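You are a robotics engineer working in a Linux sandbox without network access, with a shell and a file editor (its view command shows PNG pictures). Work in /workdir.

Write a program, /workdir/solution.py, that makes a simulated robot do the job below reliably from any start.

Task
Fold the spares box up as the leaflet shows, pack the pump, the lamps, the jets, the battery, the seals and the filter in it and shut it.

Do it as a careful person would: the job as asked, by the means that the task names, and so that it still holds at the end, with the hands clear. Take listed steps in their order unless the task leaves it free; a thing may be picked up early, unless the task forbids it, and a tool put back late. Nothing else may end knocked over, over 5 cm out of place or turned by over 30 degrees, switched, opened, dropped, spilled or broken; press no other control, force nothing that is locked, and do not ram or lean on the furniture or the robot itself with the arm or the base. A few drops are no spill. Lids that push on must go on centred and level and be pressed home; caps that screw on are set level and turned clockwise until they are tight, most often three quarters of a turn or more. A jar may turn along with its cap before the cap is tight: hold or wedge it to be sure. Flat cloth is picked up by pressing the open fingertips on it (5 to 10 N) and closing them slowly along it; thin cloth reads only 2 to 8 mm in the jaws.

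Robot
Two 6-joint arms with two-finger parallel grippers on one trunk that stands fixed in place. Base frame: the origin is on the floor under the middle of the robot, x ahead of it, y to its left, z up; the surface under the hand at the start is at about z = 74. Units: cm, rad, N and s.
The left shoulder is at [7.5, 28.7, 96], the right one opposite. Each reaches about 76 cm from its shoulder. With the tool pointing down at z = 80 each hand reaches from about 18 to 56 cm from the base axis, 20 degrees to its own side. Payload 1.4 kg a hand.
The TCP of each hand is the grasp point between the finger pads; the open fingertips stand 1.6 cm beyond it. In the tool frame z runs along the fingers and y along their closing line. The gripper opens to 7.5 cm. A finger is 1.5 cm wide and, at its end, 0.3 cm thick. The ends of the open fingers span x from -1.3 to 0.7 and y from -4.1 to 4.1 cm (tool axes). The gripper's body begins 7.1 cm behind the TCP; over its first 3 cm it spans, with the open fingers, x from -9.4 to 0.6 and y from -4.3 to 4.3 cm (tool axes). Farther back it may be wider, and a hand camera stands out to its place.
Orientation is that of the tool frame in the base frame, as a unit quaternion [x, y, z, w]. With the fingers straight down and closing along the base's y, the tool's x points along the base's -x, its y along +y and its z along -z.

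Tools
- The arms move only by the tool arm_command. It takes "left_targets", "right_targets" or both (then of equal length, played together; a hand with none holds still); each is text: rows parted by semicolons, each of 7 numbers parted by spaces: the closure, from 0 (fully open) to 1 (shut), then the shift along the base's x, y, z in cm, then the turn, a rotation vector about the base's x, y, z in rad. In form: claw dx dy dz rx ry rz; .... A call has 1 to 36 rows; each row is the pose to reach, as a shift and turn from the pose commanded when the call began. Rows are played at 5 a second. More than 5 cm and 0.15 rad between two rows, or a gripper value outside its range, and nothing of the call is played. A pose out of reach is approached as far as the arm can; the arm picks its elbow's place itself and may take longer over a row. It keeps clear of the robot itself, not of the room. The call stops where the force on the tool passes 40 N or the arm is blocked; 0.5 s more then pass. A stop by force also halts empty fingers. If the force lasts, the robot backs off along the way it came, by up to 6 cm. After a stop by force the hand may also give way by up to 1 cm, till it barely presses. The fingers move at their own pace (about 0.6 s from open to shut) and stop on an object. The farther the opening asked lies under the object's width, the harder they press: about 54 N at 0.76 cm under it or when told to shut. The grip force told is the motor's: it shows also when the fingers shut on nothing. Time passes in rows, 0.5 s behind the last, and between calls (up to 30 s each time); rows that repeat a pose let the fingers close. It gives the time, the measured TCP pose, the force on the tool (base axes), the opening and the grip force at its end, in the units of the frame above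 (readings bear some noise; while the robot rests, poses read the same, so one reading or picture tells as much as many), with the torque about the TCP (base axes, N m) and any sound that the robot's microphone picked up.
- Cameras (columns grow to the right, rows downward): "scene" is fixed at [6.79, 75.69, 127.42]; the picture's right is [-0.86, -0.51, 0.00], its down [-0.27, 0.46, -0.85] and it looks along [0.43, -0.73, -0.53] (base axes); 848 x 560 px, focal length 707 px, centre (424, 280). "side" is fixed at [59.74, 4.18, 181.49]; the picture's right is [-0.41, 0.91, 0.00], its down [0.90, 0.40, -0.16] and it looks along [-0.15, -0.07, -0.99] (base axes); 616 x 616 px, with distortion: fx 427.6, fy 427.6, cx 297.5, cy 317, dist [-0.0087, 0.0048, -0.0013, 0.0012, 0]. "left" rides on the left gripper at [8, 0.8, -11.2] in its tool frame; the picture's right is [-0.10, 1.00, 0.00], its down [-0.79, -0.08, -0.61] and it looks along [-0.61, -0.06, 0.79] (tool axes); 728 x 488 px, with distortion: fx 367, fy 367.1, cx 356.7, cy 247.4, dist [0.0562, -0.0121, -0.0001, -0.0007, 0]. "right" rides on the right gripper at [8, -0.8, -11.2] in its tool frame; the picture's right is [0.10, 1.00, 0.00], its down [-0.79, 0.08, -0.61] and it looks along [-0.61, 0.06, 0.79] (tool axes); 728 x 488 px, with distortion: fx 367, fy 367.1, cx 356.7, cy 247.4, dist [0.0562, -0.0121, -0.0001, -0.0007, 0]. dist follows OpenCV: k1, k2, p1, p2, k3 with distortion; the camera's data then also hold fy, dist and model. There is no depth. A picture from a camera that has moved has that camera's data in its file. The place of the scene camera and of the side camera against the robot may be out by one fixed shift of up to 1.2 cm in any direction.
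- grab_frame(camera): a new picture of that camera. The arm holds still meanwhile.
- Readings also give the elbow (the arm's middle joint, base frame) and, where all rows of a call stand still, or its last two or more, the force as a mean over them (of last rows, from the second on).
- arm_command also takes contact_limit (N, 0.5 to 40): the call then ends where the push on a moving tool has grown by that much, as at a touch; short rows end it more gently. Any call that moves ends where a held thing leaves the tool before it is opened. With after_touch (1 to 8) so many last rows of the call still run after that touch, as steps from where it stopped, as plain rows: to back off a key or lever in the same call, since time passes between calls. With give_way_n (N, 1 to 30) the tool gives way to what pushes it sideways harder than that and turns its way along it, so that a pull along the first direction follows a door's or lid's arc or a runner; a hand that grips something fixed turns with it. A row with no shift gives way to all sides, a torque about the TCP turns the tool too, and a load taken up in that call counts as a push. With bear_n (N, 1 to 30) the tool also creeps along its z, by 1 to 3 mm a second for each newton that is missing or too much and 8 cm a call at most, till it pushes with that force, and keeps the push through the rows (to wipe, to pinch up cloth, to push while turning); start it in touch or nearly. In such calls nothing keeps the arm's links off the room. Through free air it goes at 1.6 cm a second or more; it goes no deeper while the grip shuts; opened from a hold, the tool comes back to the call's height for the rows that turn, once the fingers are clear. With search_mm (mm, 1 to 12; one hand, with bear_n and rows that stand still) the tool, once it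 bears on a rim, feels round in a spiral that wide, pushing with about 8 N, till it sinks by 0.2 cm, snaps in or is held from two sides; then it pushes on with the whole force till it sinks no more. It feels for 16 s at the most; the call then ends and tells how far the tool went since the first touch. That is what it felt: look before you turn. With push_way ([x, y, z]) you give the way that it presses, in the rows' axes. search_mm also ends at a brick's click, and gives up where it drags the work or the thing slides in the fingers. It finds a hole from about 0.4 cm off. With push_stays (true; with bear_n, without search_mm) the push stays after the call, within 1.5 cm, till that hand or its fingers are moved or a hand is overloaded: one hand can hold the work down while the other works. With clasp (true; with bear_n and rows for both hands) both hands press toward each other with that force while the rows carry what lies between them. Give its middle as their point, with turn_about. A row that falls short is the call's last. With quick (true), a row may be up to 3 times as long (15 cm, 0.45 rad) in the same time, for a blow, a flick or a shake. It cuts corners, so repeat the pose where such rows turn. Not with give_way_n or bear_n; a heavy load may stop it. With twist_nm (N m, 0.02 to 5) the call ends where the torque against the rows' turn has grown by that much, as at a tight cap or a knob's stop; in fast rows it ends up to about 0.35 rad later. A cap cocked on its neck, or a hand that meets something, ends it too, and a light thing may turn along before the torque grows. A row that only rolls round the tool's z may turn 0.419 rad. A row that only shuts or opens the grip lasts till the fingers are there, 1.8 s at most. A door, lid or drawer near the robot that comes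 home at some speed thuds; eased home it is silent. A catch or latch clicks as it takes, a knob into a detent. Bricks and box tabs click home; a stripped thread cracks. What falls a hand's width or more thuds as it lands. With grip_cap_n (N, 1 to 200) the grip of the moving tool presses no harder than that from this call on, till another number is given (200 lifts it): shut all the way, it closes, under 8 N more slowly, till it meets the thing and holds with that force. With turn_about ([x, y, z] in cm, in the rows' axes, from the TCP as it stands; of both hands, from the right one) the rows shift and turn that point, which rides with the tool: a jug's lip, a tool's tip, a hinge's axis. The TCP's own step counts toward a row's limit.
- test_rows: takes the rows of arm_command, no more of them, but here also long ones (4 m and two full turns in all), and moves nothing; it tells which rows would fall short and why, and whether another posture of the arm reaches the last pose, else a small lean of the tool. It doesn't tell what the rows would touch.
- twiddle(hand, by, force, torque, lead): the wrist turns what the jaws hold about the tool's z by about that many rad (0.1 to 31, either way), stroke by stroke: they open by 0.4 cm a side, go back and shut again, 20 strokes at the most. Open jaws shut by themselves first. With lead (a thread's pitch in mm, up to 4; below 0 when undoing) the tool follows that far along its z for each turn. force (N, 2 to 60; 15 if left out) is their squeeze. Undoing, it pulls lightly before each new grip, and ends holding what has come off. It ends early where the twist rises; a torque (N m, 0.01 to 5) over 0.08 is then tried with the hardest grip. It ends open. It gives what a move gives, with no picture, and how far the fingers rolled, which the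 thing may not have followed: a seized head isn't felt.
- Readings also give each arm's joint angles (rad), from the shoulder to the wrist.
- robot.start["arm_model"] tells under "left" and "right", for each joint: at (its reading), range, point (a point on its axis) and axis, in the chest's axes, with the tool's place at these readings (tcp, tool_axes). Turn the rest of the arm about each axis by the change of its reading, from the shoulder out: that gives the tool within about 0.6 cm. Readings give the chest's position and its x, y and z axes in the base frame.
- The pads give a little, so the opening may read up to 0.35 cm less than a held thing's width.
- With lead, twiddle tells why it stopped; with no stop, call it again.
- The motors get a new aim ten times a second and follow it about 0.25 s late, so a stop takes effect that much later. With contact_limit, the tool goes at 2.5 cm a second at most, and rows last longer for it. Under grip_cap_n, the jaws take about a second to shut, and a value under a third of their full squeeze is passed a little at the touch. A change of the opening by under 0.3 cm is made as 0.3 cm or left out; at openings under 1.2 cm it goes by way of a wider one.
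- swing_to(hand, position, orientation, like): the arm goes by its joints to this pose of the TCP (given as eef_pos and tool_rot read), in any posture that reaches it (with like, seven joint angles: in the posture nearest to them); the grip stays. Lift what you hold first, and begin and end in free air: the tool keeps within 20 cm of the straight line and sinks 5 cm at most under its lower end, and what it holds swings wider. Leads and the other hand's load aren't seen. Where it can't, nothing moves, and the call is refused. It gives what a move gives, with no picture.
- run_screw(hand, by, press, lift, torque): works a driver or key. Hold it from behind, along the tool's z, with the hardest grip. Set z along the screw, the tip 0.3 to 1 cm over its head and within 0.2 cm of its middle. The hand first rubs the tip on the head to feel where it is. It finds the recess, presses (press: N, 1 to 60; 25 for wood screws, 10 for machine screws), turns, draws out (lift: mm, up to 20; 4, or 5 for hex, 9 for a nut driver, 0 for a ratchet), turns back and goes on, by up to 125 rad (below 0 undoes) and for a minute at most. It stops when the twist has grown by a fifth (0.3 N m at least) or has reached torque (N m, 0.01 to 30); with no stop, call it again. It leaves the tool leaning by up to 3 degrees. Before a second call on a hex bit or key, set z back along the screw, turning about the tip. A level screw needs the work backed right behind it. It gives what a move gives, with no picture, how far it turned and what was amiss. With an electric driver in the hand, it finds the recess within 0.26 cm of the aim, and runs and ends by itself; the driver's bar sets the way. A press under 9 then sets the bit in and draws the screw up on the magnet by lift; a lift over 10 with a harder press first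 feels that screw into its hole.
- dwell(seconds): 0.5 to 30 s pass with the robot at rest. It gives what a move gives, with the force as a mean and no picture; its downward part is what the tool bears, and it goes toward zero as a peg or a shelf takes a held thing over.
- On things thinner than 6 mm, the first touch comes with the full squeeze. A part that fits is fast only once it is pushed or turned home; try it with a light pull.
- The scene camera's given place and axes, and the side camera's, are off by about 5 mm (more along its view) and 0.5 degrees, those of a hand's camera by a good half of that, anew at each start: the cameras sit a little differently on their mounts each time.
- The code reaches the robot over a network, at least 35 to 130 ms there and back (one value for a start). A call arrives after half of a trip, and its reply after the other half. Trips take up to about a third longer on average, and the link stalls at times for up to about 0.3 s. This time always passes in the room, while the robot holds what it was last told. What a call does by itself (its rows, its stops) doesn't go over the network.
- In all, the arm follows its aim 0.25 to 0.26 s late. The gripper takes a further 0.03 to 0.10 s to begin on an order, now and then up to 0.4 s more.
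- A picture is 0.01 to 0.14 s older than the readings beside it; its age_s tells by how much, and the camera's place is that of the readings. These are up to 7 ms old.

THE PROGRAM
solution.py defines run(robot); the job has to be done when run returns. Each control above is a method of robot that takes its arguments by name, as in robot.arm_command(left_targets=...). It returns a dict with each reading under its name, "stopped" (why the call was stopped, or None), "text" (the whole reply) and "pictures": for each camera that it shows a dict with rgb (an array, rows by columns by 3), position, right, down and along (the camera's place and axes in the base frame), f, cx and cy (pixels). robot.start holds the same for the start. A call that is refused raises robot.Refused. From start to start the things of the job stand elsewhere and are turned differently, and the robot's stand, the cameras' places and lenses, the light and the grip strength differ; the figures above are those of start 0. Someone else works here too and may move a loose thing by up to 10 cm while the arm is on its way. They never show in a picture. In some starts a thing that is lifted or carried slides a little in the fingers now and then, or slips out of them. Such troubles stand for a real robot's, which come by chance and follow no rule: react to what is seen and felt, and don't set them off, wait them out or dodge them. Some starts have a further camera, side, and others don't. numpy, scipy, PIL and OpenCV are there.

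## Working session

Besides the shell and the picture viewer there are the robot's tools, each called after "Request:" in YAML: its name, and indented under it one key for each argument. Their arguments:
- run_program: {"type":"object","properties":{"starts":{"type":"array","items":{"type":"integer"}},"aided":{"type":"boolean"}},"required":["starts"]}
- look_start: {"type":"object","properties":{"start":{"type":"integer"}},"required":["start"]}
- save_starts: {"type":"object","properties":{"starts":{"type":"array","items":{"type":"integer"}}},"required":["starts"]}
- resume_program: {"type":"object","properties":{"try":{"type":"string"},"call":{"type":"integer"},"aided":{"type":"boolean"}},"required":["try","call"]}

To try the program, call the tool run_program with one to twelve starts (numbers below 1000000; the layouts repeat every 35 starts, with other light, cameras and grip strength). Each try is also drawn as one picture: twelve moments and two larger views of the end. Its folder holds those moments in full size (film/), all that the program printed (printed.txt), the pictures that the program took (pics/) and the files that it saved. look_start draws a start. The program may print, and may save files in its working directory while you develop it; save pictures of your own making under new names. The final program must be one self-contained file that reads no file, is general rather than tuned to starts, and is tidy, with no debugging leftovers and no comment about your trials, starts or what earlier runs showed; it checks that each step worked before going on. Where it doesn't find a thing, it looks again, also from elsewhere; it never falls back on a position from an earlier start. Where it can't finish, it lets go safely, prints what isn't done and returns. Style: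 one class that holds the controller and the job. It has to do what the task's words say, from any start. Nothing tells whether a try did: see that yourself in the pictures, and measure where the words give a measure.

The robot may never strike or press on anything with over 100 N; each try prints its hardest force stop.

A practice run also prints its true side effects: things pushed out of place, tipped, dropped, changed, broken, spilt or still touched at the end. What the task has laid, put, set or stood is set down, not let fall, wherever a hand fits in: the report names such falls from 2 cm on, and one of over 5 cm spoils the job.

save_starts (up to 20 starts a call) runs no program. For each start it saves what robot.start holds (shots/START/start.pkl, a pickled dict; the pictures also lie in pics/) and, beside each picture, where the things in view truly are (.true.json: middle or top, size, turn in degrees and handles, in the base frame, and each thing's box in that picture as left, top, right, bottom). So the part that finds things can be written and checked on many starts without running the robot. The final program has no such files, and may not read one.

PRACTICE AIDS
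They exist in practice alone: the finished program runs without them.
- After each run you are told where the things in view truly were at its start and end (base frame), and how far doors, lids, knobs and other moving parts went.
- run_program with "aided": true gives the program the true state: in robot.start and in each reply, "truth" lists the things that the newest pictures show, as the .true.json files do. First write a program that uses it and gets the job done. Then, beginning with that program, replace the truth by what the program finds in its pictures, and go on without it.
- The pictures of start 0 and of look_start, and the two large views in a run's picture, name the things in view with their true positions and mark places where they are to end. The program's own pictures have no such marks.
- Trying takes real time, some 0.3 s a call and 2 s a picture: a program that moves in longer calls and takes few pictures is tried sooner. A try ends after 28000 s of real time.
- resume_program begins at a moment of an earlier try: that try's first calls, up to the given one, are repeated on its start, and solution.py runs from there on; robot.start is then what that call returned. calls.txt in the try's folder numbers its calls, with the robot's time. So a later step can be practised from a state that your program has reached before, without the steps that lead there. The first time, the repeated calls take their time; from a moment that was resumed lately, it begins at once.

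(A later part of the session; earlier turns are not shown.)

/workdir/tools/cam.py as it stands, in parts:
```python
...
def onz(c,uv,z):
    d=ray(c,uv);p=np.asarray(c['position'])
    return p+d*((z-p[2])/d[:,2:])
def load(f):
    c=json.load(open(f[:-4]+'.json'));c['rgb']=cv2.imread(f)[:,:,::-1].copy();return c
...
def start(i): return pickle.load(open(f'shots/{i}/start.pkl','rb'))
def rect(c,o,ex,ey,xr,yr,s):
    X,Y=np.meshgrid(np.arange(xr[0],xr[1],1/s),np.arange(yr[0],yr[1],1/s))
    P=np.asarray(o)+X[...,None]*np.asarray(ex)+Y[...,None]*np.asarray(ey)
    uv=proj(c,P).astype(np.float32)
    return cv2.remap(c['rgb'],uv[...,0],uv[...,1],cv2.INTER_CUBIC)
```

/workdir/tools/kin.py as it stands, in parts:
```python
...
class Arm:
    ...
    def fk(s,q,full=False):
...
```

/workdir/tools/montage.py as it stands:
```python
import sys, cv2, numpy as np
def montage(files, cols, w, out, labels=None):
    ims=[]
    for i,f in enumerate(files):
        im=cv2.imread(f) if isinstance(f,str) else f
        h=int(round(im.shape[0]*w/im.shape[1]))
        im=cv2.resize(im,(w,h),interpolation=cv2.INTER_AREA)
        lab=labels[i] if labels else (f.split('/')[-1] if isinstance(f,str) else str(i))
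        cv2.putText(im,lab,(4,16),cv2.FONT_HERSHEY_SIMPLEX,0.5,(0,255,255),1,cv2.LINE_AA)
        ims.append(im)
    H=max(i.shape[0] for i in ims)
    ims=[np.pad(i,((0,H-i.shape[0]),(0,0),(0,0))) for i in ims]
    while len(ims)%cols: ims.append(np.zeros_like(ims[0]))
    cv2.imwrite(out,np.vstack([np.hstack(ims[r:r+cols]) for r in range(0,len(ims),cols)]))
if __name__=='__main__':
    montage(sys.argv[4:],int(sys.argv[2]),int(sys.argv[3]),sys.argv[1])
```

View /workdir/tmp/a.png

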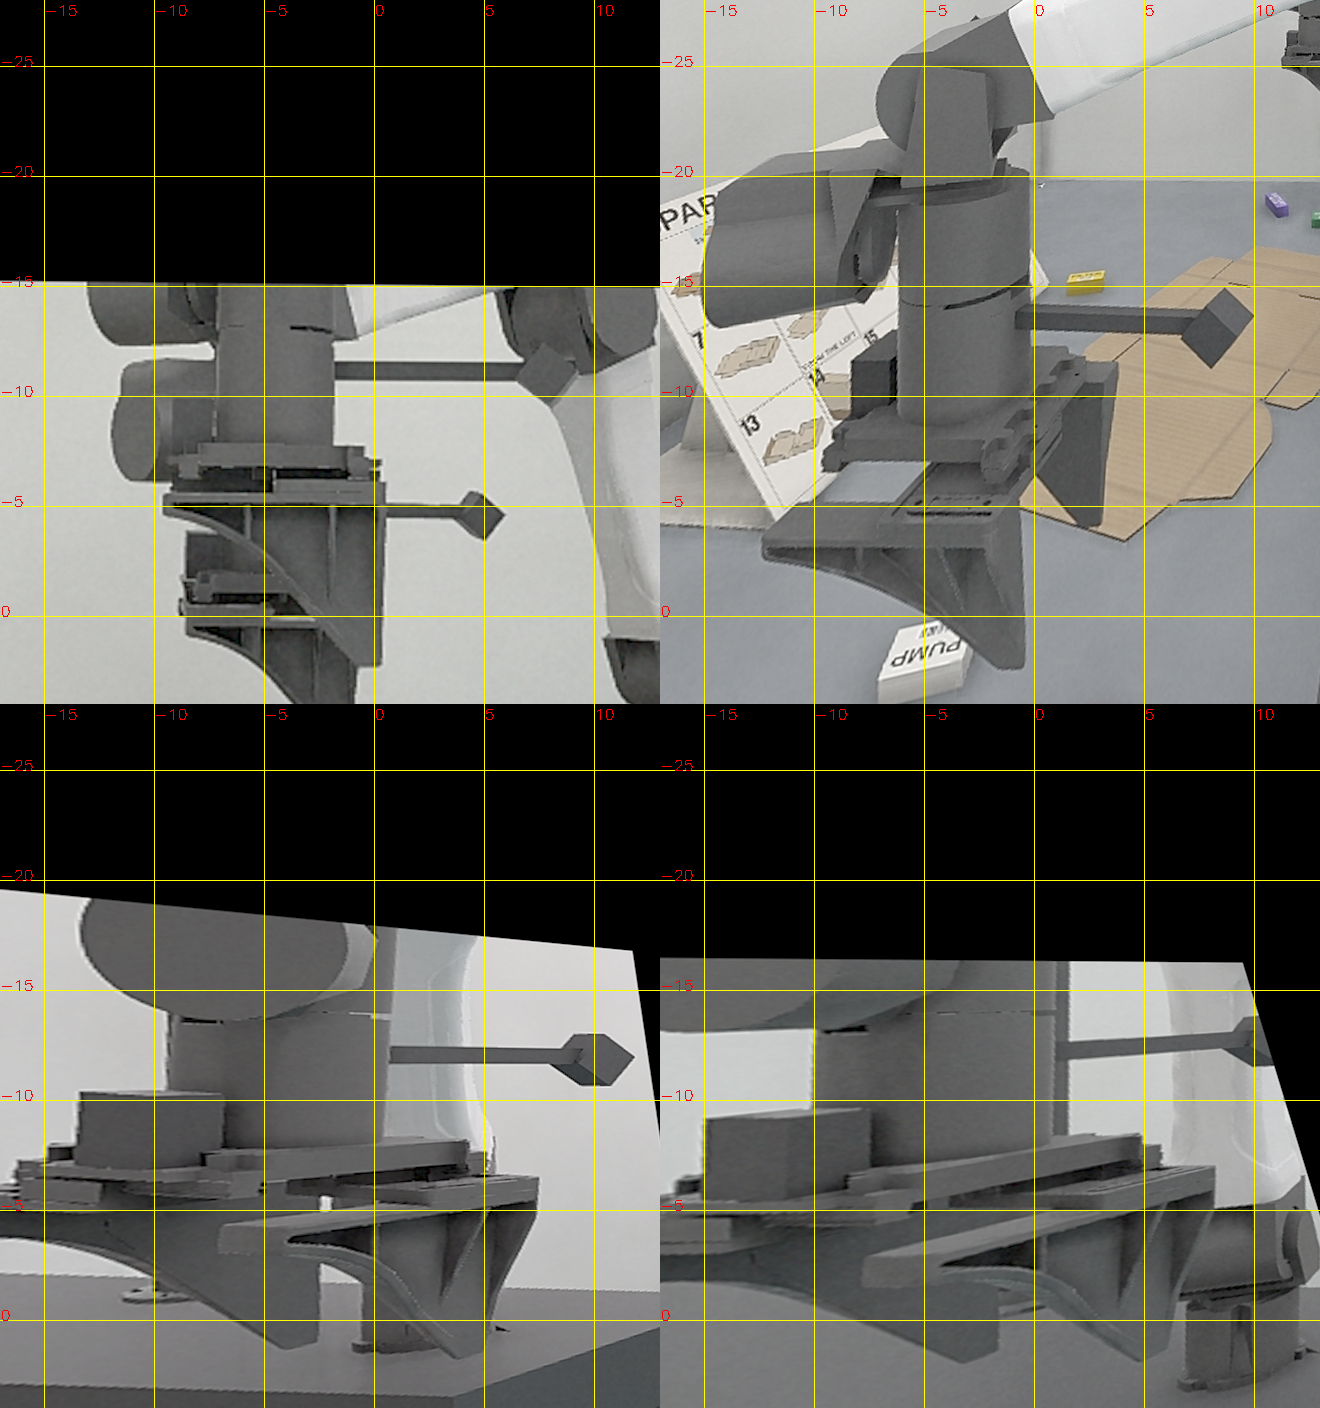

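```bash
cd /workdir; python3 -c "
import sys; sys.path.insert(0,'tools')
from cam import *
from scipy.spatial.transform import Rotation as Rot
np.set_printoptions(precision=2,suppress=True,linewidth=160)
out=[];S=50
for h in ('left','right'):
    acc=[];M=[]
    for i in range(40):
        s=start(i);c=s['pictures'][h];m=s['arm_model'][h];p=np.array(m['tcp'])+s['chest position'];R=np.array(m['tool_axes']).T
        M.append(np.r_[R.T@(c['position']-p),R.T@c['along'],c['f'],c['cx'],c['cy'],c['rgb'].shape[:2],s[h+'_width']])
        im=rect(c,p+R[:,0]*0.6,R[:,1],R[:,2],(-8,8),(-7,3),S).astype(np.float32)
        acc.append(im)
    M=np.array(M);print(h,M.mean(0),M.std(0),sep='\n')
    im=np.median(acc,0);im=(255*(im/255.)**0.6).astype(np.uint8)[:,:,::-1].copy()
    for x in range(-7,8):
        cv2.line(im,((x+8)*S,0),((x+8)*S,999),(0,155,155),1);cv2.putText(im,str(x),((x+8)*S,15),0,0.5,(0,0,255))
    for y in range(-6,3):
        cv2.line(im,(0,(y+7)*S),(999,(y+7)*S),(0,155,155),1);cv2.putText(im,str(y),(0,(y+7)*S),0,0.5,(0,0,255))
    out.append(im)
cv2.imwrite('tmp/a.png',np.hstack(out))
"
```

```text
left
[  8.01   0.79 -11.11  -0.61  -0.06   0.79 367.   356.7  247.4  488.   728.     7.5 ]
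[0.07 0.08 0.01 0.   0.   0.   0.   0.   0.   0.   0.   0.01]
right
[  8.    -0.78 -11.04  -0.61   0.06   0.79 367.   356.7  247.4  488.   728.     7.5 ]
[0.05 0.06 0.03 0.   0.   0.   0.   0.   0.   0.   0.   0.01]
```

View /workdir/tmp/a.png

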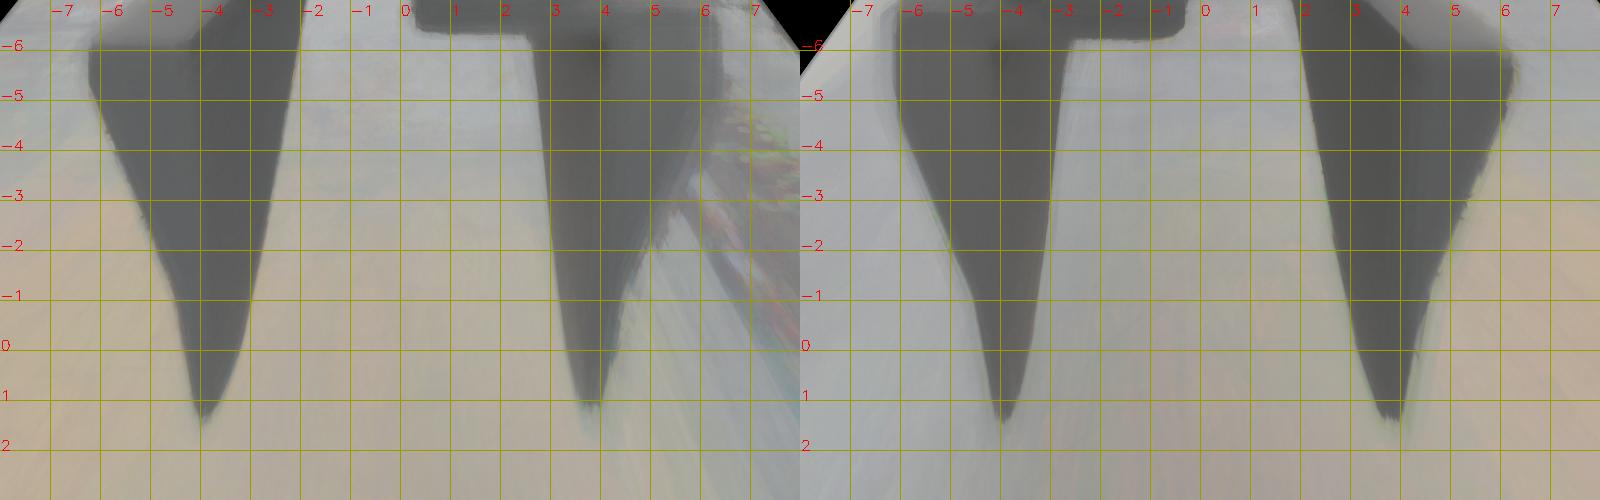

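```bash
cd /workdir; python3 -c "
import sys; sys.path.insert(0,'tools')
from cam import *
from kin import Arm
from scipy.spatial.transform import Rotation as Rot
np.set_printoptions(precision=3,suppress=True,linewidth=160)
s=start(1)
def ax(c): return Rot.from_matrix(np.array([c['right'],c['down'],c['along']]).T).as_matrix()
def show(h,c,r,A):
    q=np.array(r[h+'_joint angles'])[[0,1,3,4,5,6]];p,R=A.fk(q)
    p2=np.array(r[h+'_eef_pos']);R2=Rot.from_quat(r[h+'_tool_rot']).as_matrix()
    print(h,R.T@(c['position']-p),np.degrees(Rot.from_matrix(R.T@ax(c)).as_rotvec()),R2.T@(c['position']-p2),np.degrees(Rot.from_matrix(R2.T@ax(c)).as_rotvec()),c['age_s'])
A=Arm(s['arm_model']['right'],s['chest position'],s['chest axes'])
show('right',s['pictures']['right'],s,A)
for l in pickle.load(open('runs/008_start1/log.pkl','rb')):
    if l[1]=='right': show('right',l[2],l[3],A)
for i in range(6):
    s=start(i);show('right',s['pictures']['right'],s,Arm(s['arm_model']['right'],s['chest position'],s['chest axes']))
# chest plate
c=start(16)['pictures']['side']
for z in (91.9,): print(onz(c,[[130/2,998/2],[968/2,762/2],[1055/2,1000/2]],z))
"
```

```text
right [  8.044  -0.708 -11.031] [-30.519 -27.833  80.987] [  8.022  -0.706 -11.01 ] [-30.592 -27.764  81.03 ] 0.026
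right [  8.085  -0.719 -10.937] [-30.548 -27.419  81.286] [  8.109  -0.737 -10.938] [-30.635 -27.399  81.312] 0.023
right [  8.009  -0.778 -10.924] [-30.58  -27.581  81.067] [  8.011  -0.783 -10.944] [-30.543 -27.579  81.048] 0.03
right [  8.031  -0.774 -10.946] [-30.577 -27.618  81.05 ] [  8.059  -0.767 -10.988] [-30.597 -27.666  81.038] 0.024
right [  8.047  -0.761 -10.909] [-30.596 -27.547  81.101] [  8.037  -0.779 -10.981] [-30.529 -27.547  81.104] 0.031
right [  7.938  -0.866 -11.067] [-30.484 -27.814  80.752] [  7.964  -0.898 -11.091] [-30.543 -27.778  80.751] 0.027
right [  7.995  -0.772 -10.983] [-30.541 -27.616  81.109] [  8.032  -0.813 -11.024] [-30.578 -27.608  80.967] 0.037
right [  8.092  -0.832 -11.07 ] [-30.555 -27.572  81.135] [  8.058  -0.822 -11.053] [-30.544 -27.705  81.1  ] 0.039
right [  8.044  -0.708 -11.031] [-30.519 -27.833  80.987] [  8.022  -0.706 -11.01 ] [-30.592 -27.764  81.03 ] 0.026
right [  8.088  -0.689 -11.004] [-30.58  -27.7    81.084] [  8.086  -0.715 -11.013] [-30.608 -27.798  81.06 ] 0.029
right [  8.028  -0.693 -11.083] [-30.56  -27.793  81.118] [  8.027  -0.697 -11.065] [-30.603 -27.711  81.029] 0.093
right [  7.983  -0.856 -11.044] [-30.465 -27.713  80.986] [  7.976  -0.834 -11.068] [-30.495 -27.812  81.083] 0.019
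right [  8.086  -0.796 -11.069] [-30.433 -27.614  81.036] [  8.097  -0.816 -11.055] [-30.503 -27.743  81.029] 0.051
[[ 16.772  41.223  91.9  ]
 [ 16.363 -39.699  91.9  ]
 [ -5.854 -39.022  91.9  ]]
```

```bash
cd /workdir; python3 -c "
import sys; sys.path.insert(0,'tools')
from cam import *
from montage import *
ims=[];S=2.8
for i in range(35):
    c=start(i)['pictures']['side']
    im=rect(c,[0,0,74],[0,-1,0],[-1,0,0],(-65,70),(-90,-5),S)[:,:,::-1].copy()
    f=lambda x,y:(int((-y+65)*S),int((-x+90)*S))
    cv2.rectangle(im,f(53.5,26.5),f(22.5,-26.5),(0,255,0),1)
    ims.append(im)
montage(ims,5,378,'tmp/a.png')
"
```

```text
(no output)
```

View /workdir/tmp/a.png

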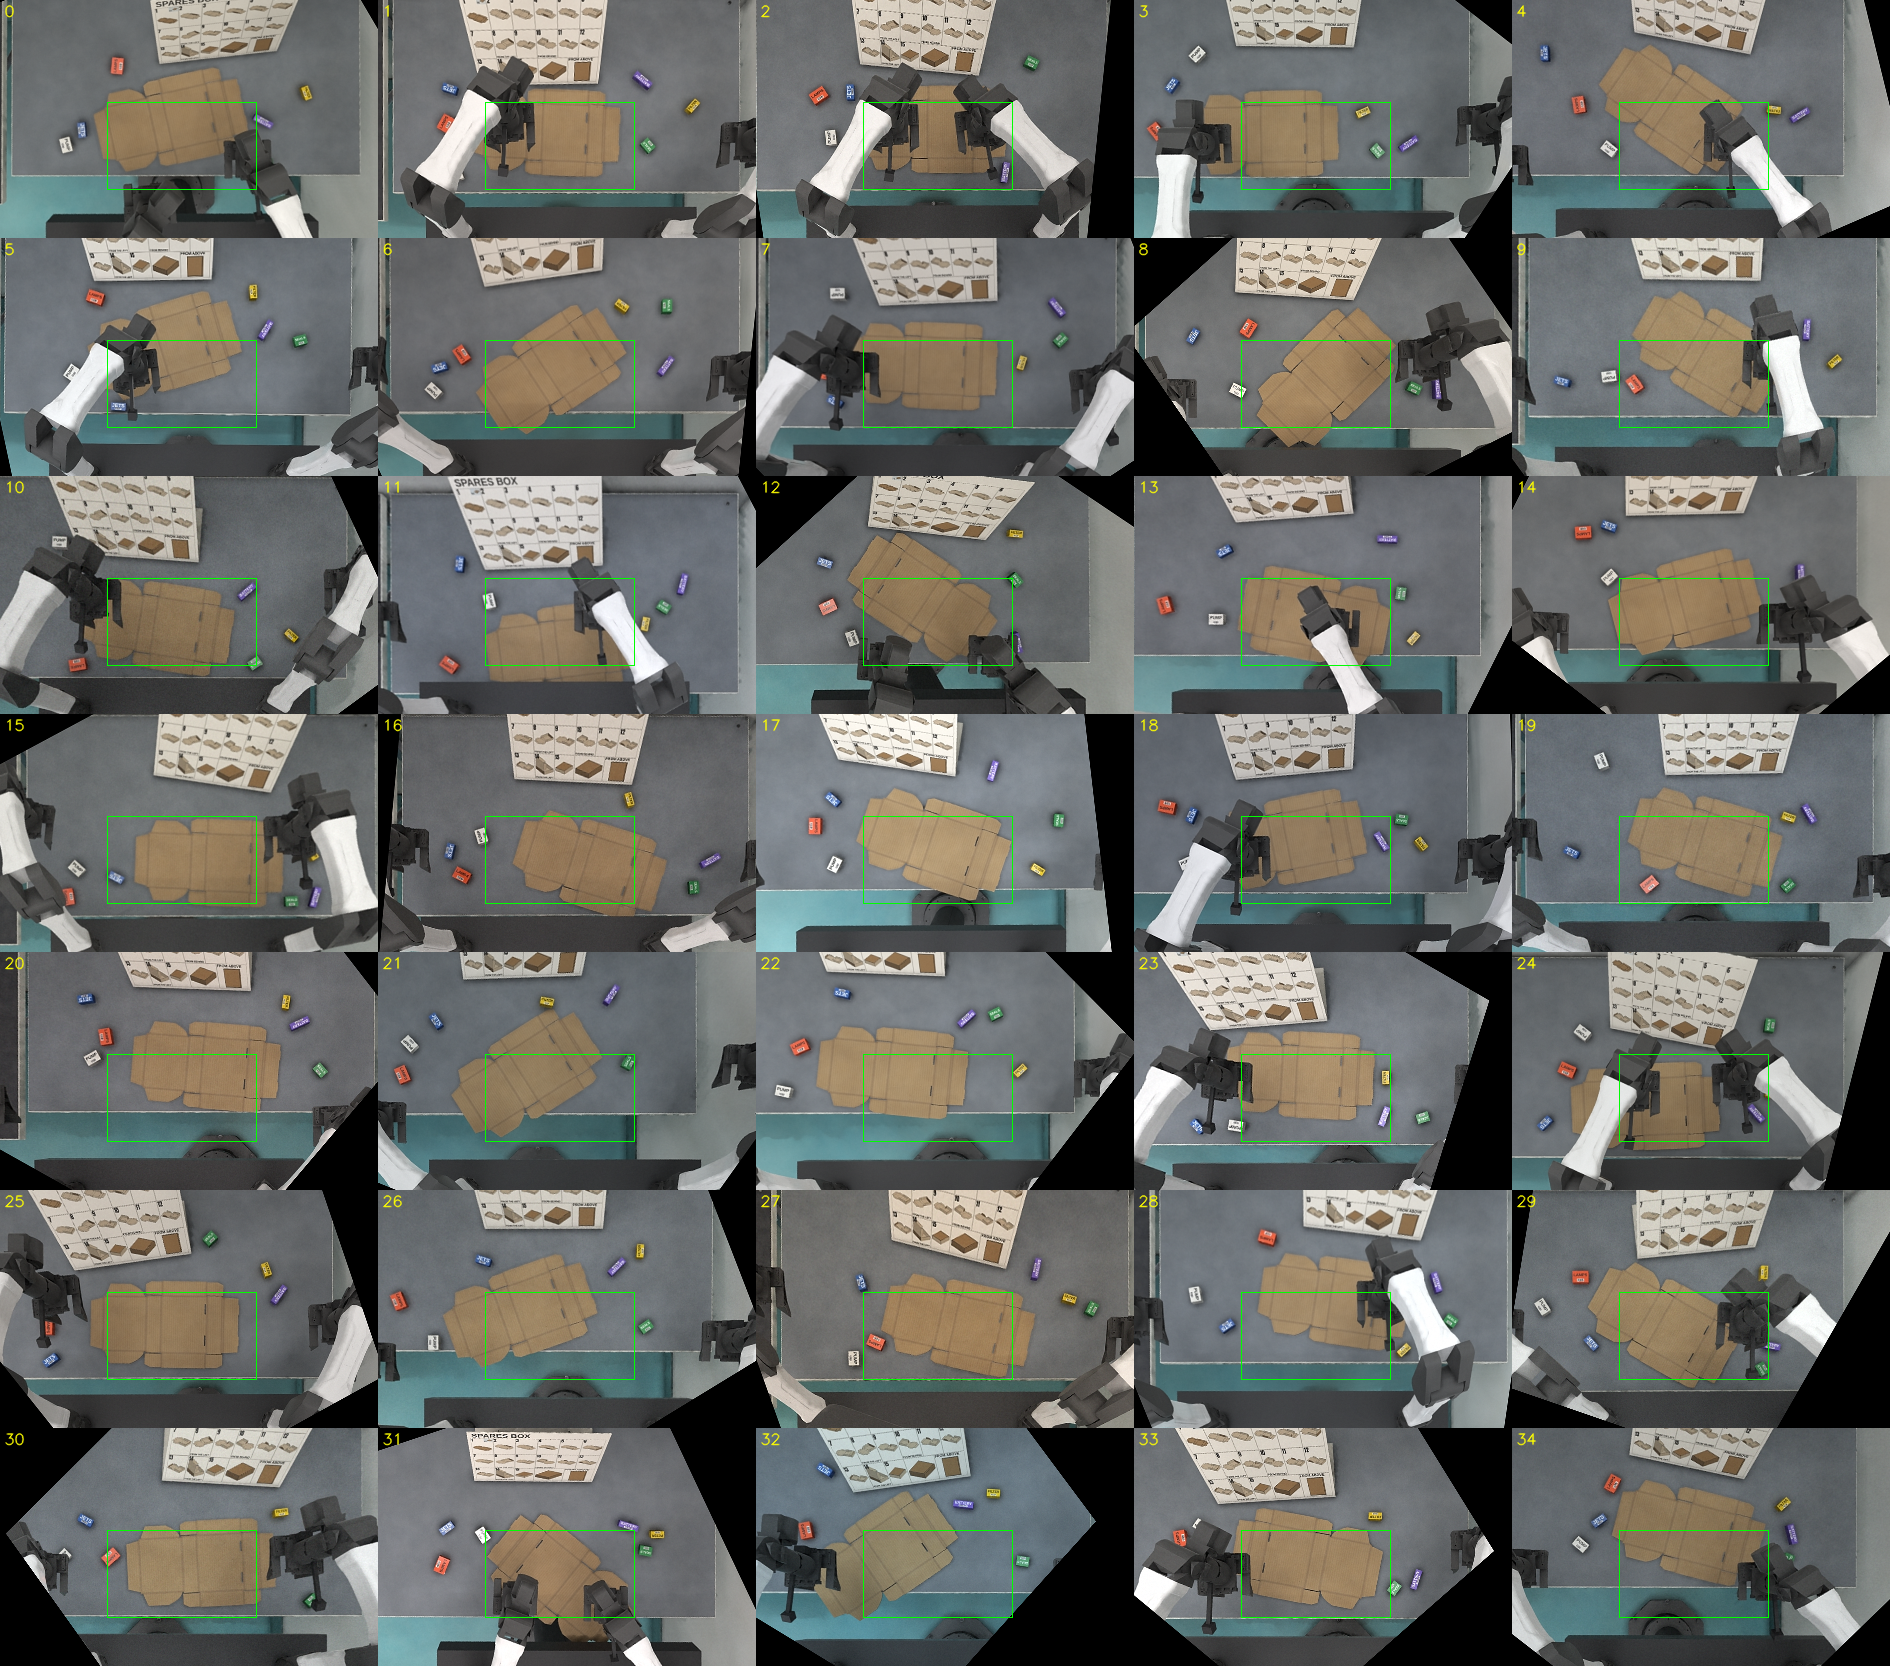

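```bash
cd /workdir
python3 -c "
import sys; sys.path.insert(0,'tools')
from flatfit import *
cs=pickle.load(open('tmp/cs.pkl','rb'));R=Rot.from_euler('z',-2,degrees=True).as_matrix();S=34
best=None
for c in cs:
    c=dict(c);g=c['rgb'].mean(2);m=cv2.erode((cv2.morphologyEx((g<70).astype(np.uint8),cv2.MORPH_OPEN,np.ones((15,15)))==0).astype(np.uint8),np.ones((15,15)));m[300:]=0
    a=(np.array([43.8,-1.6,74.3]),R[:,1],R[:,0],(-21,35),(-17,17),S)
    im=rect(c,*a).astype(np.float32);c2=dict(c);c2['rgb']=m.astype(np.float32);w=np.clip(rect(c2,*a),0,1)>0.9
    X,Y=np.meshgrid(np.arange(-21,35,1/S),np.arange(-17,17,1/S));P=a[0]+X[...,None]*a[1]+Y[...,None]*a[2]
    w=w*((P-c['position'])@c['along']>3)/np.linalg.norm(P-c['position'],axis=2)**6
    best=(im*w[...,None],w) if best is None else (best[0]+im*w[...,None],best[1]+w)
im=(best[0]/(best[1][...,None]+1e-20)).astype(np.uint8)[:,:,::-1].copy()
for sg in(1,-1):
    for x,y in half: cv2.circle(im,(int((y+21)*S),int((sg*x+17)*S)),2,(0,0,255),-1)
for x in range(-20,35,2):cv2.putText(im,'|%d'%x,((x+21)*S-2,15),0,0.45,(0,255,255))
for x in range(-16,17,2):cv2.putText(im,'-%d'%abs(x),(0,(x+17)*S+4),0,0.45,(0,255,255))
cv2.imwrite('tmp/a.png',im)
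"
```

```text
(no output)
```

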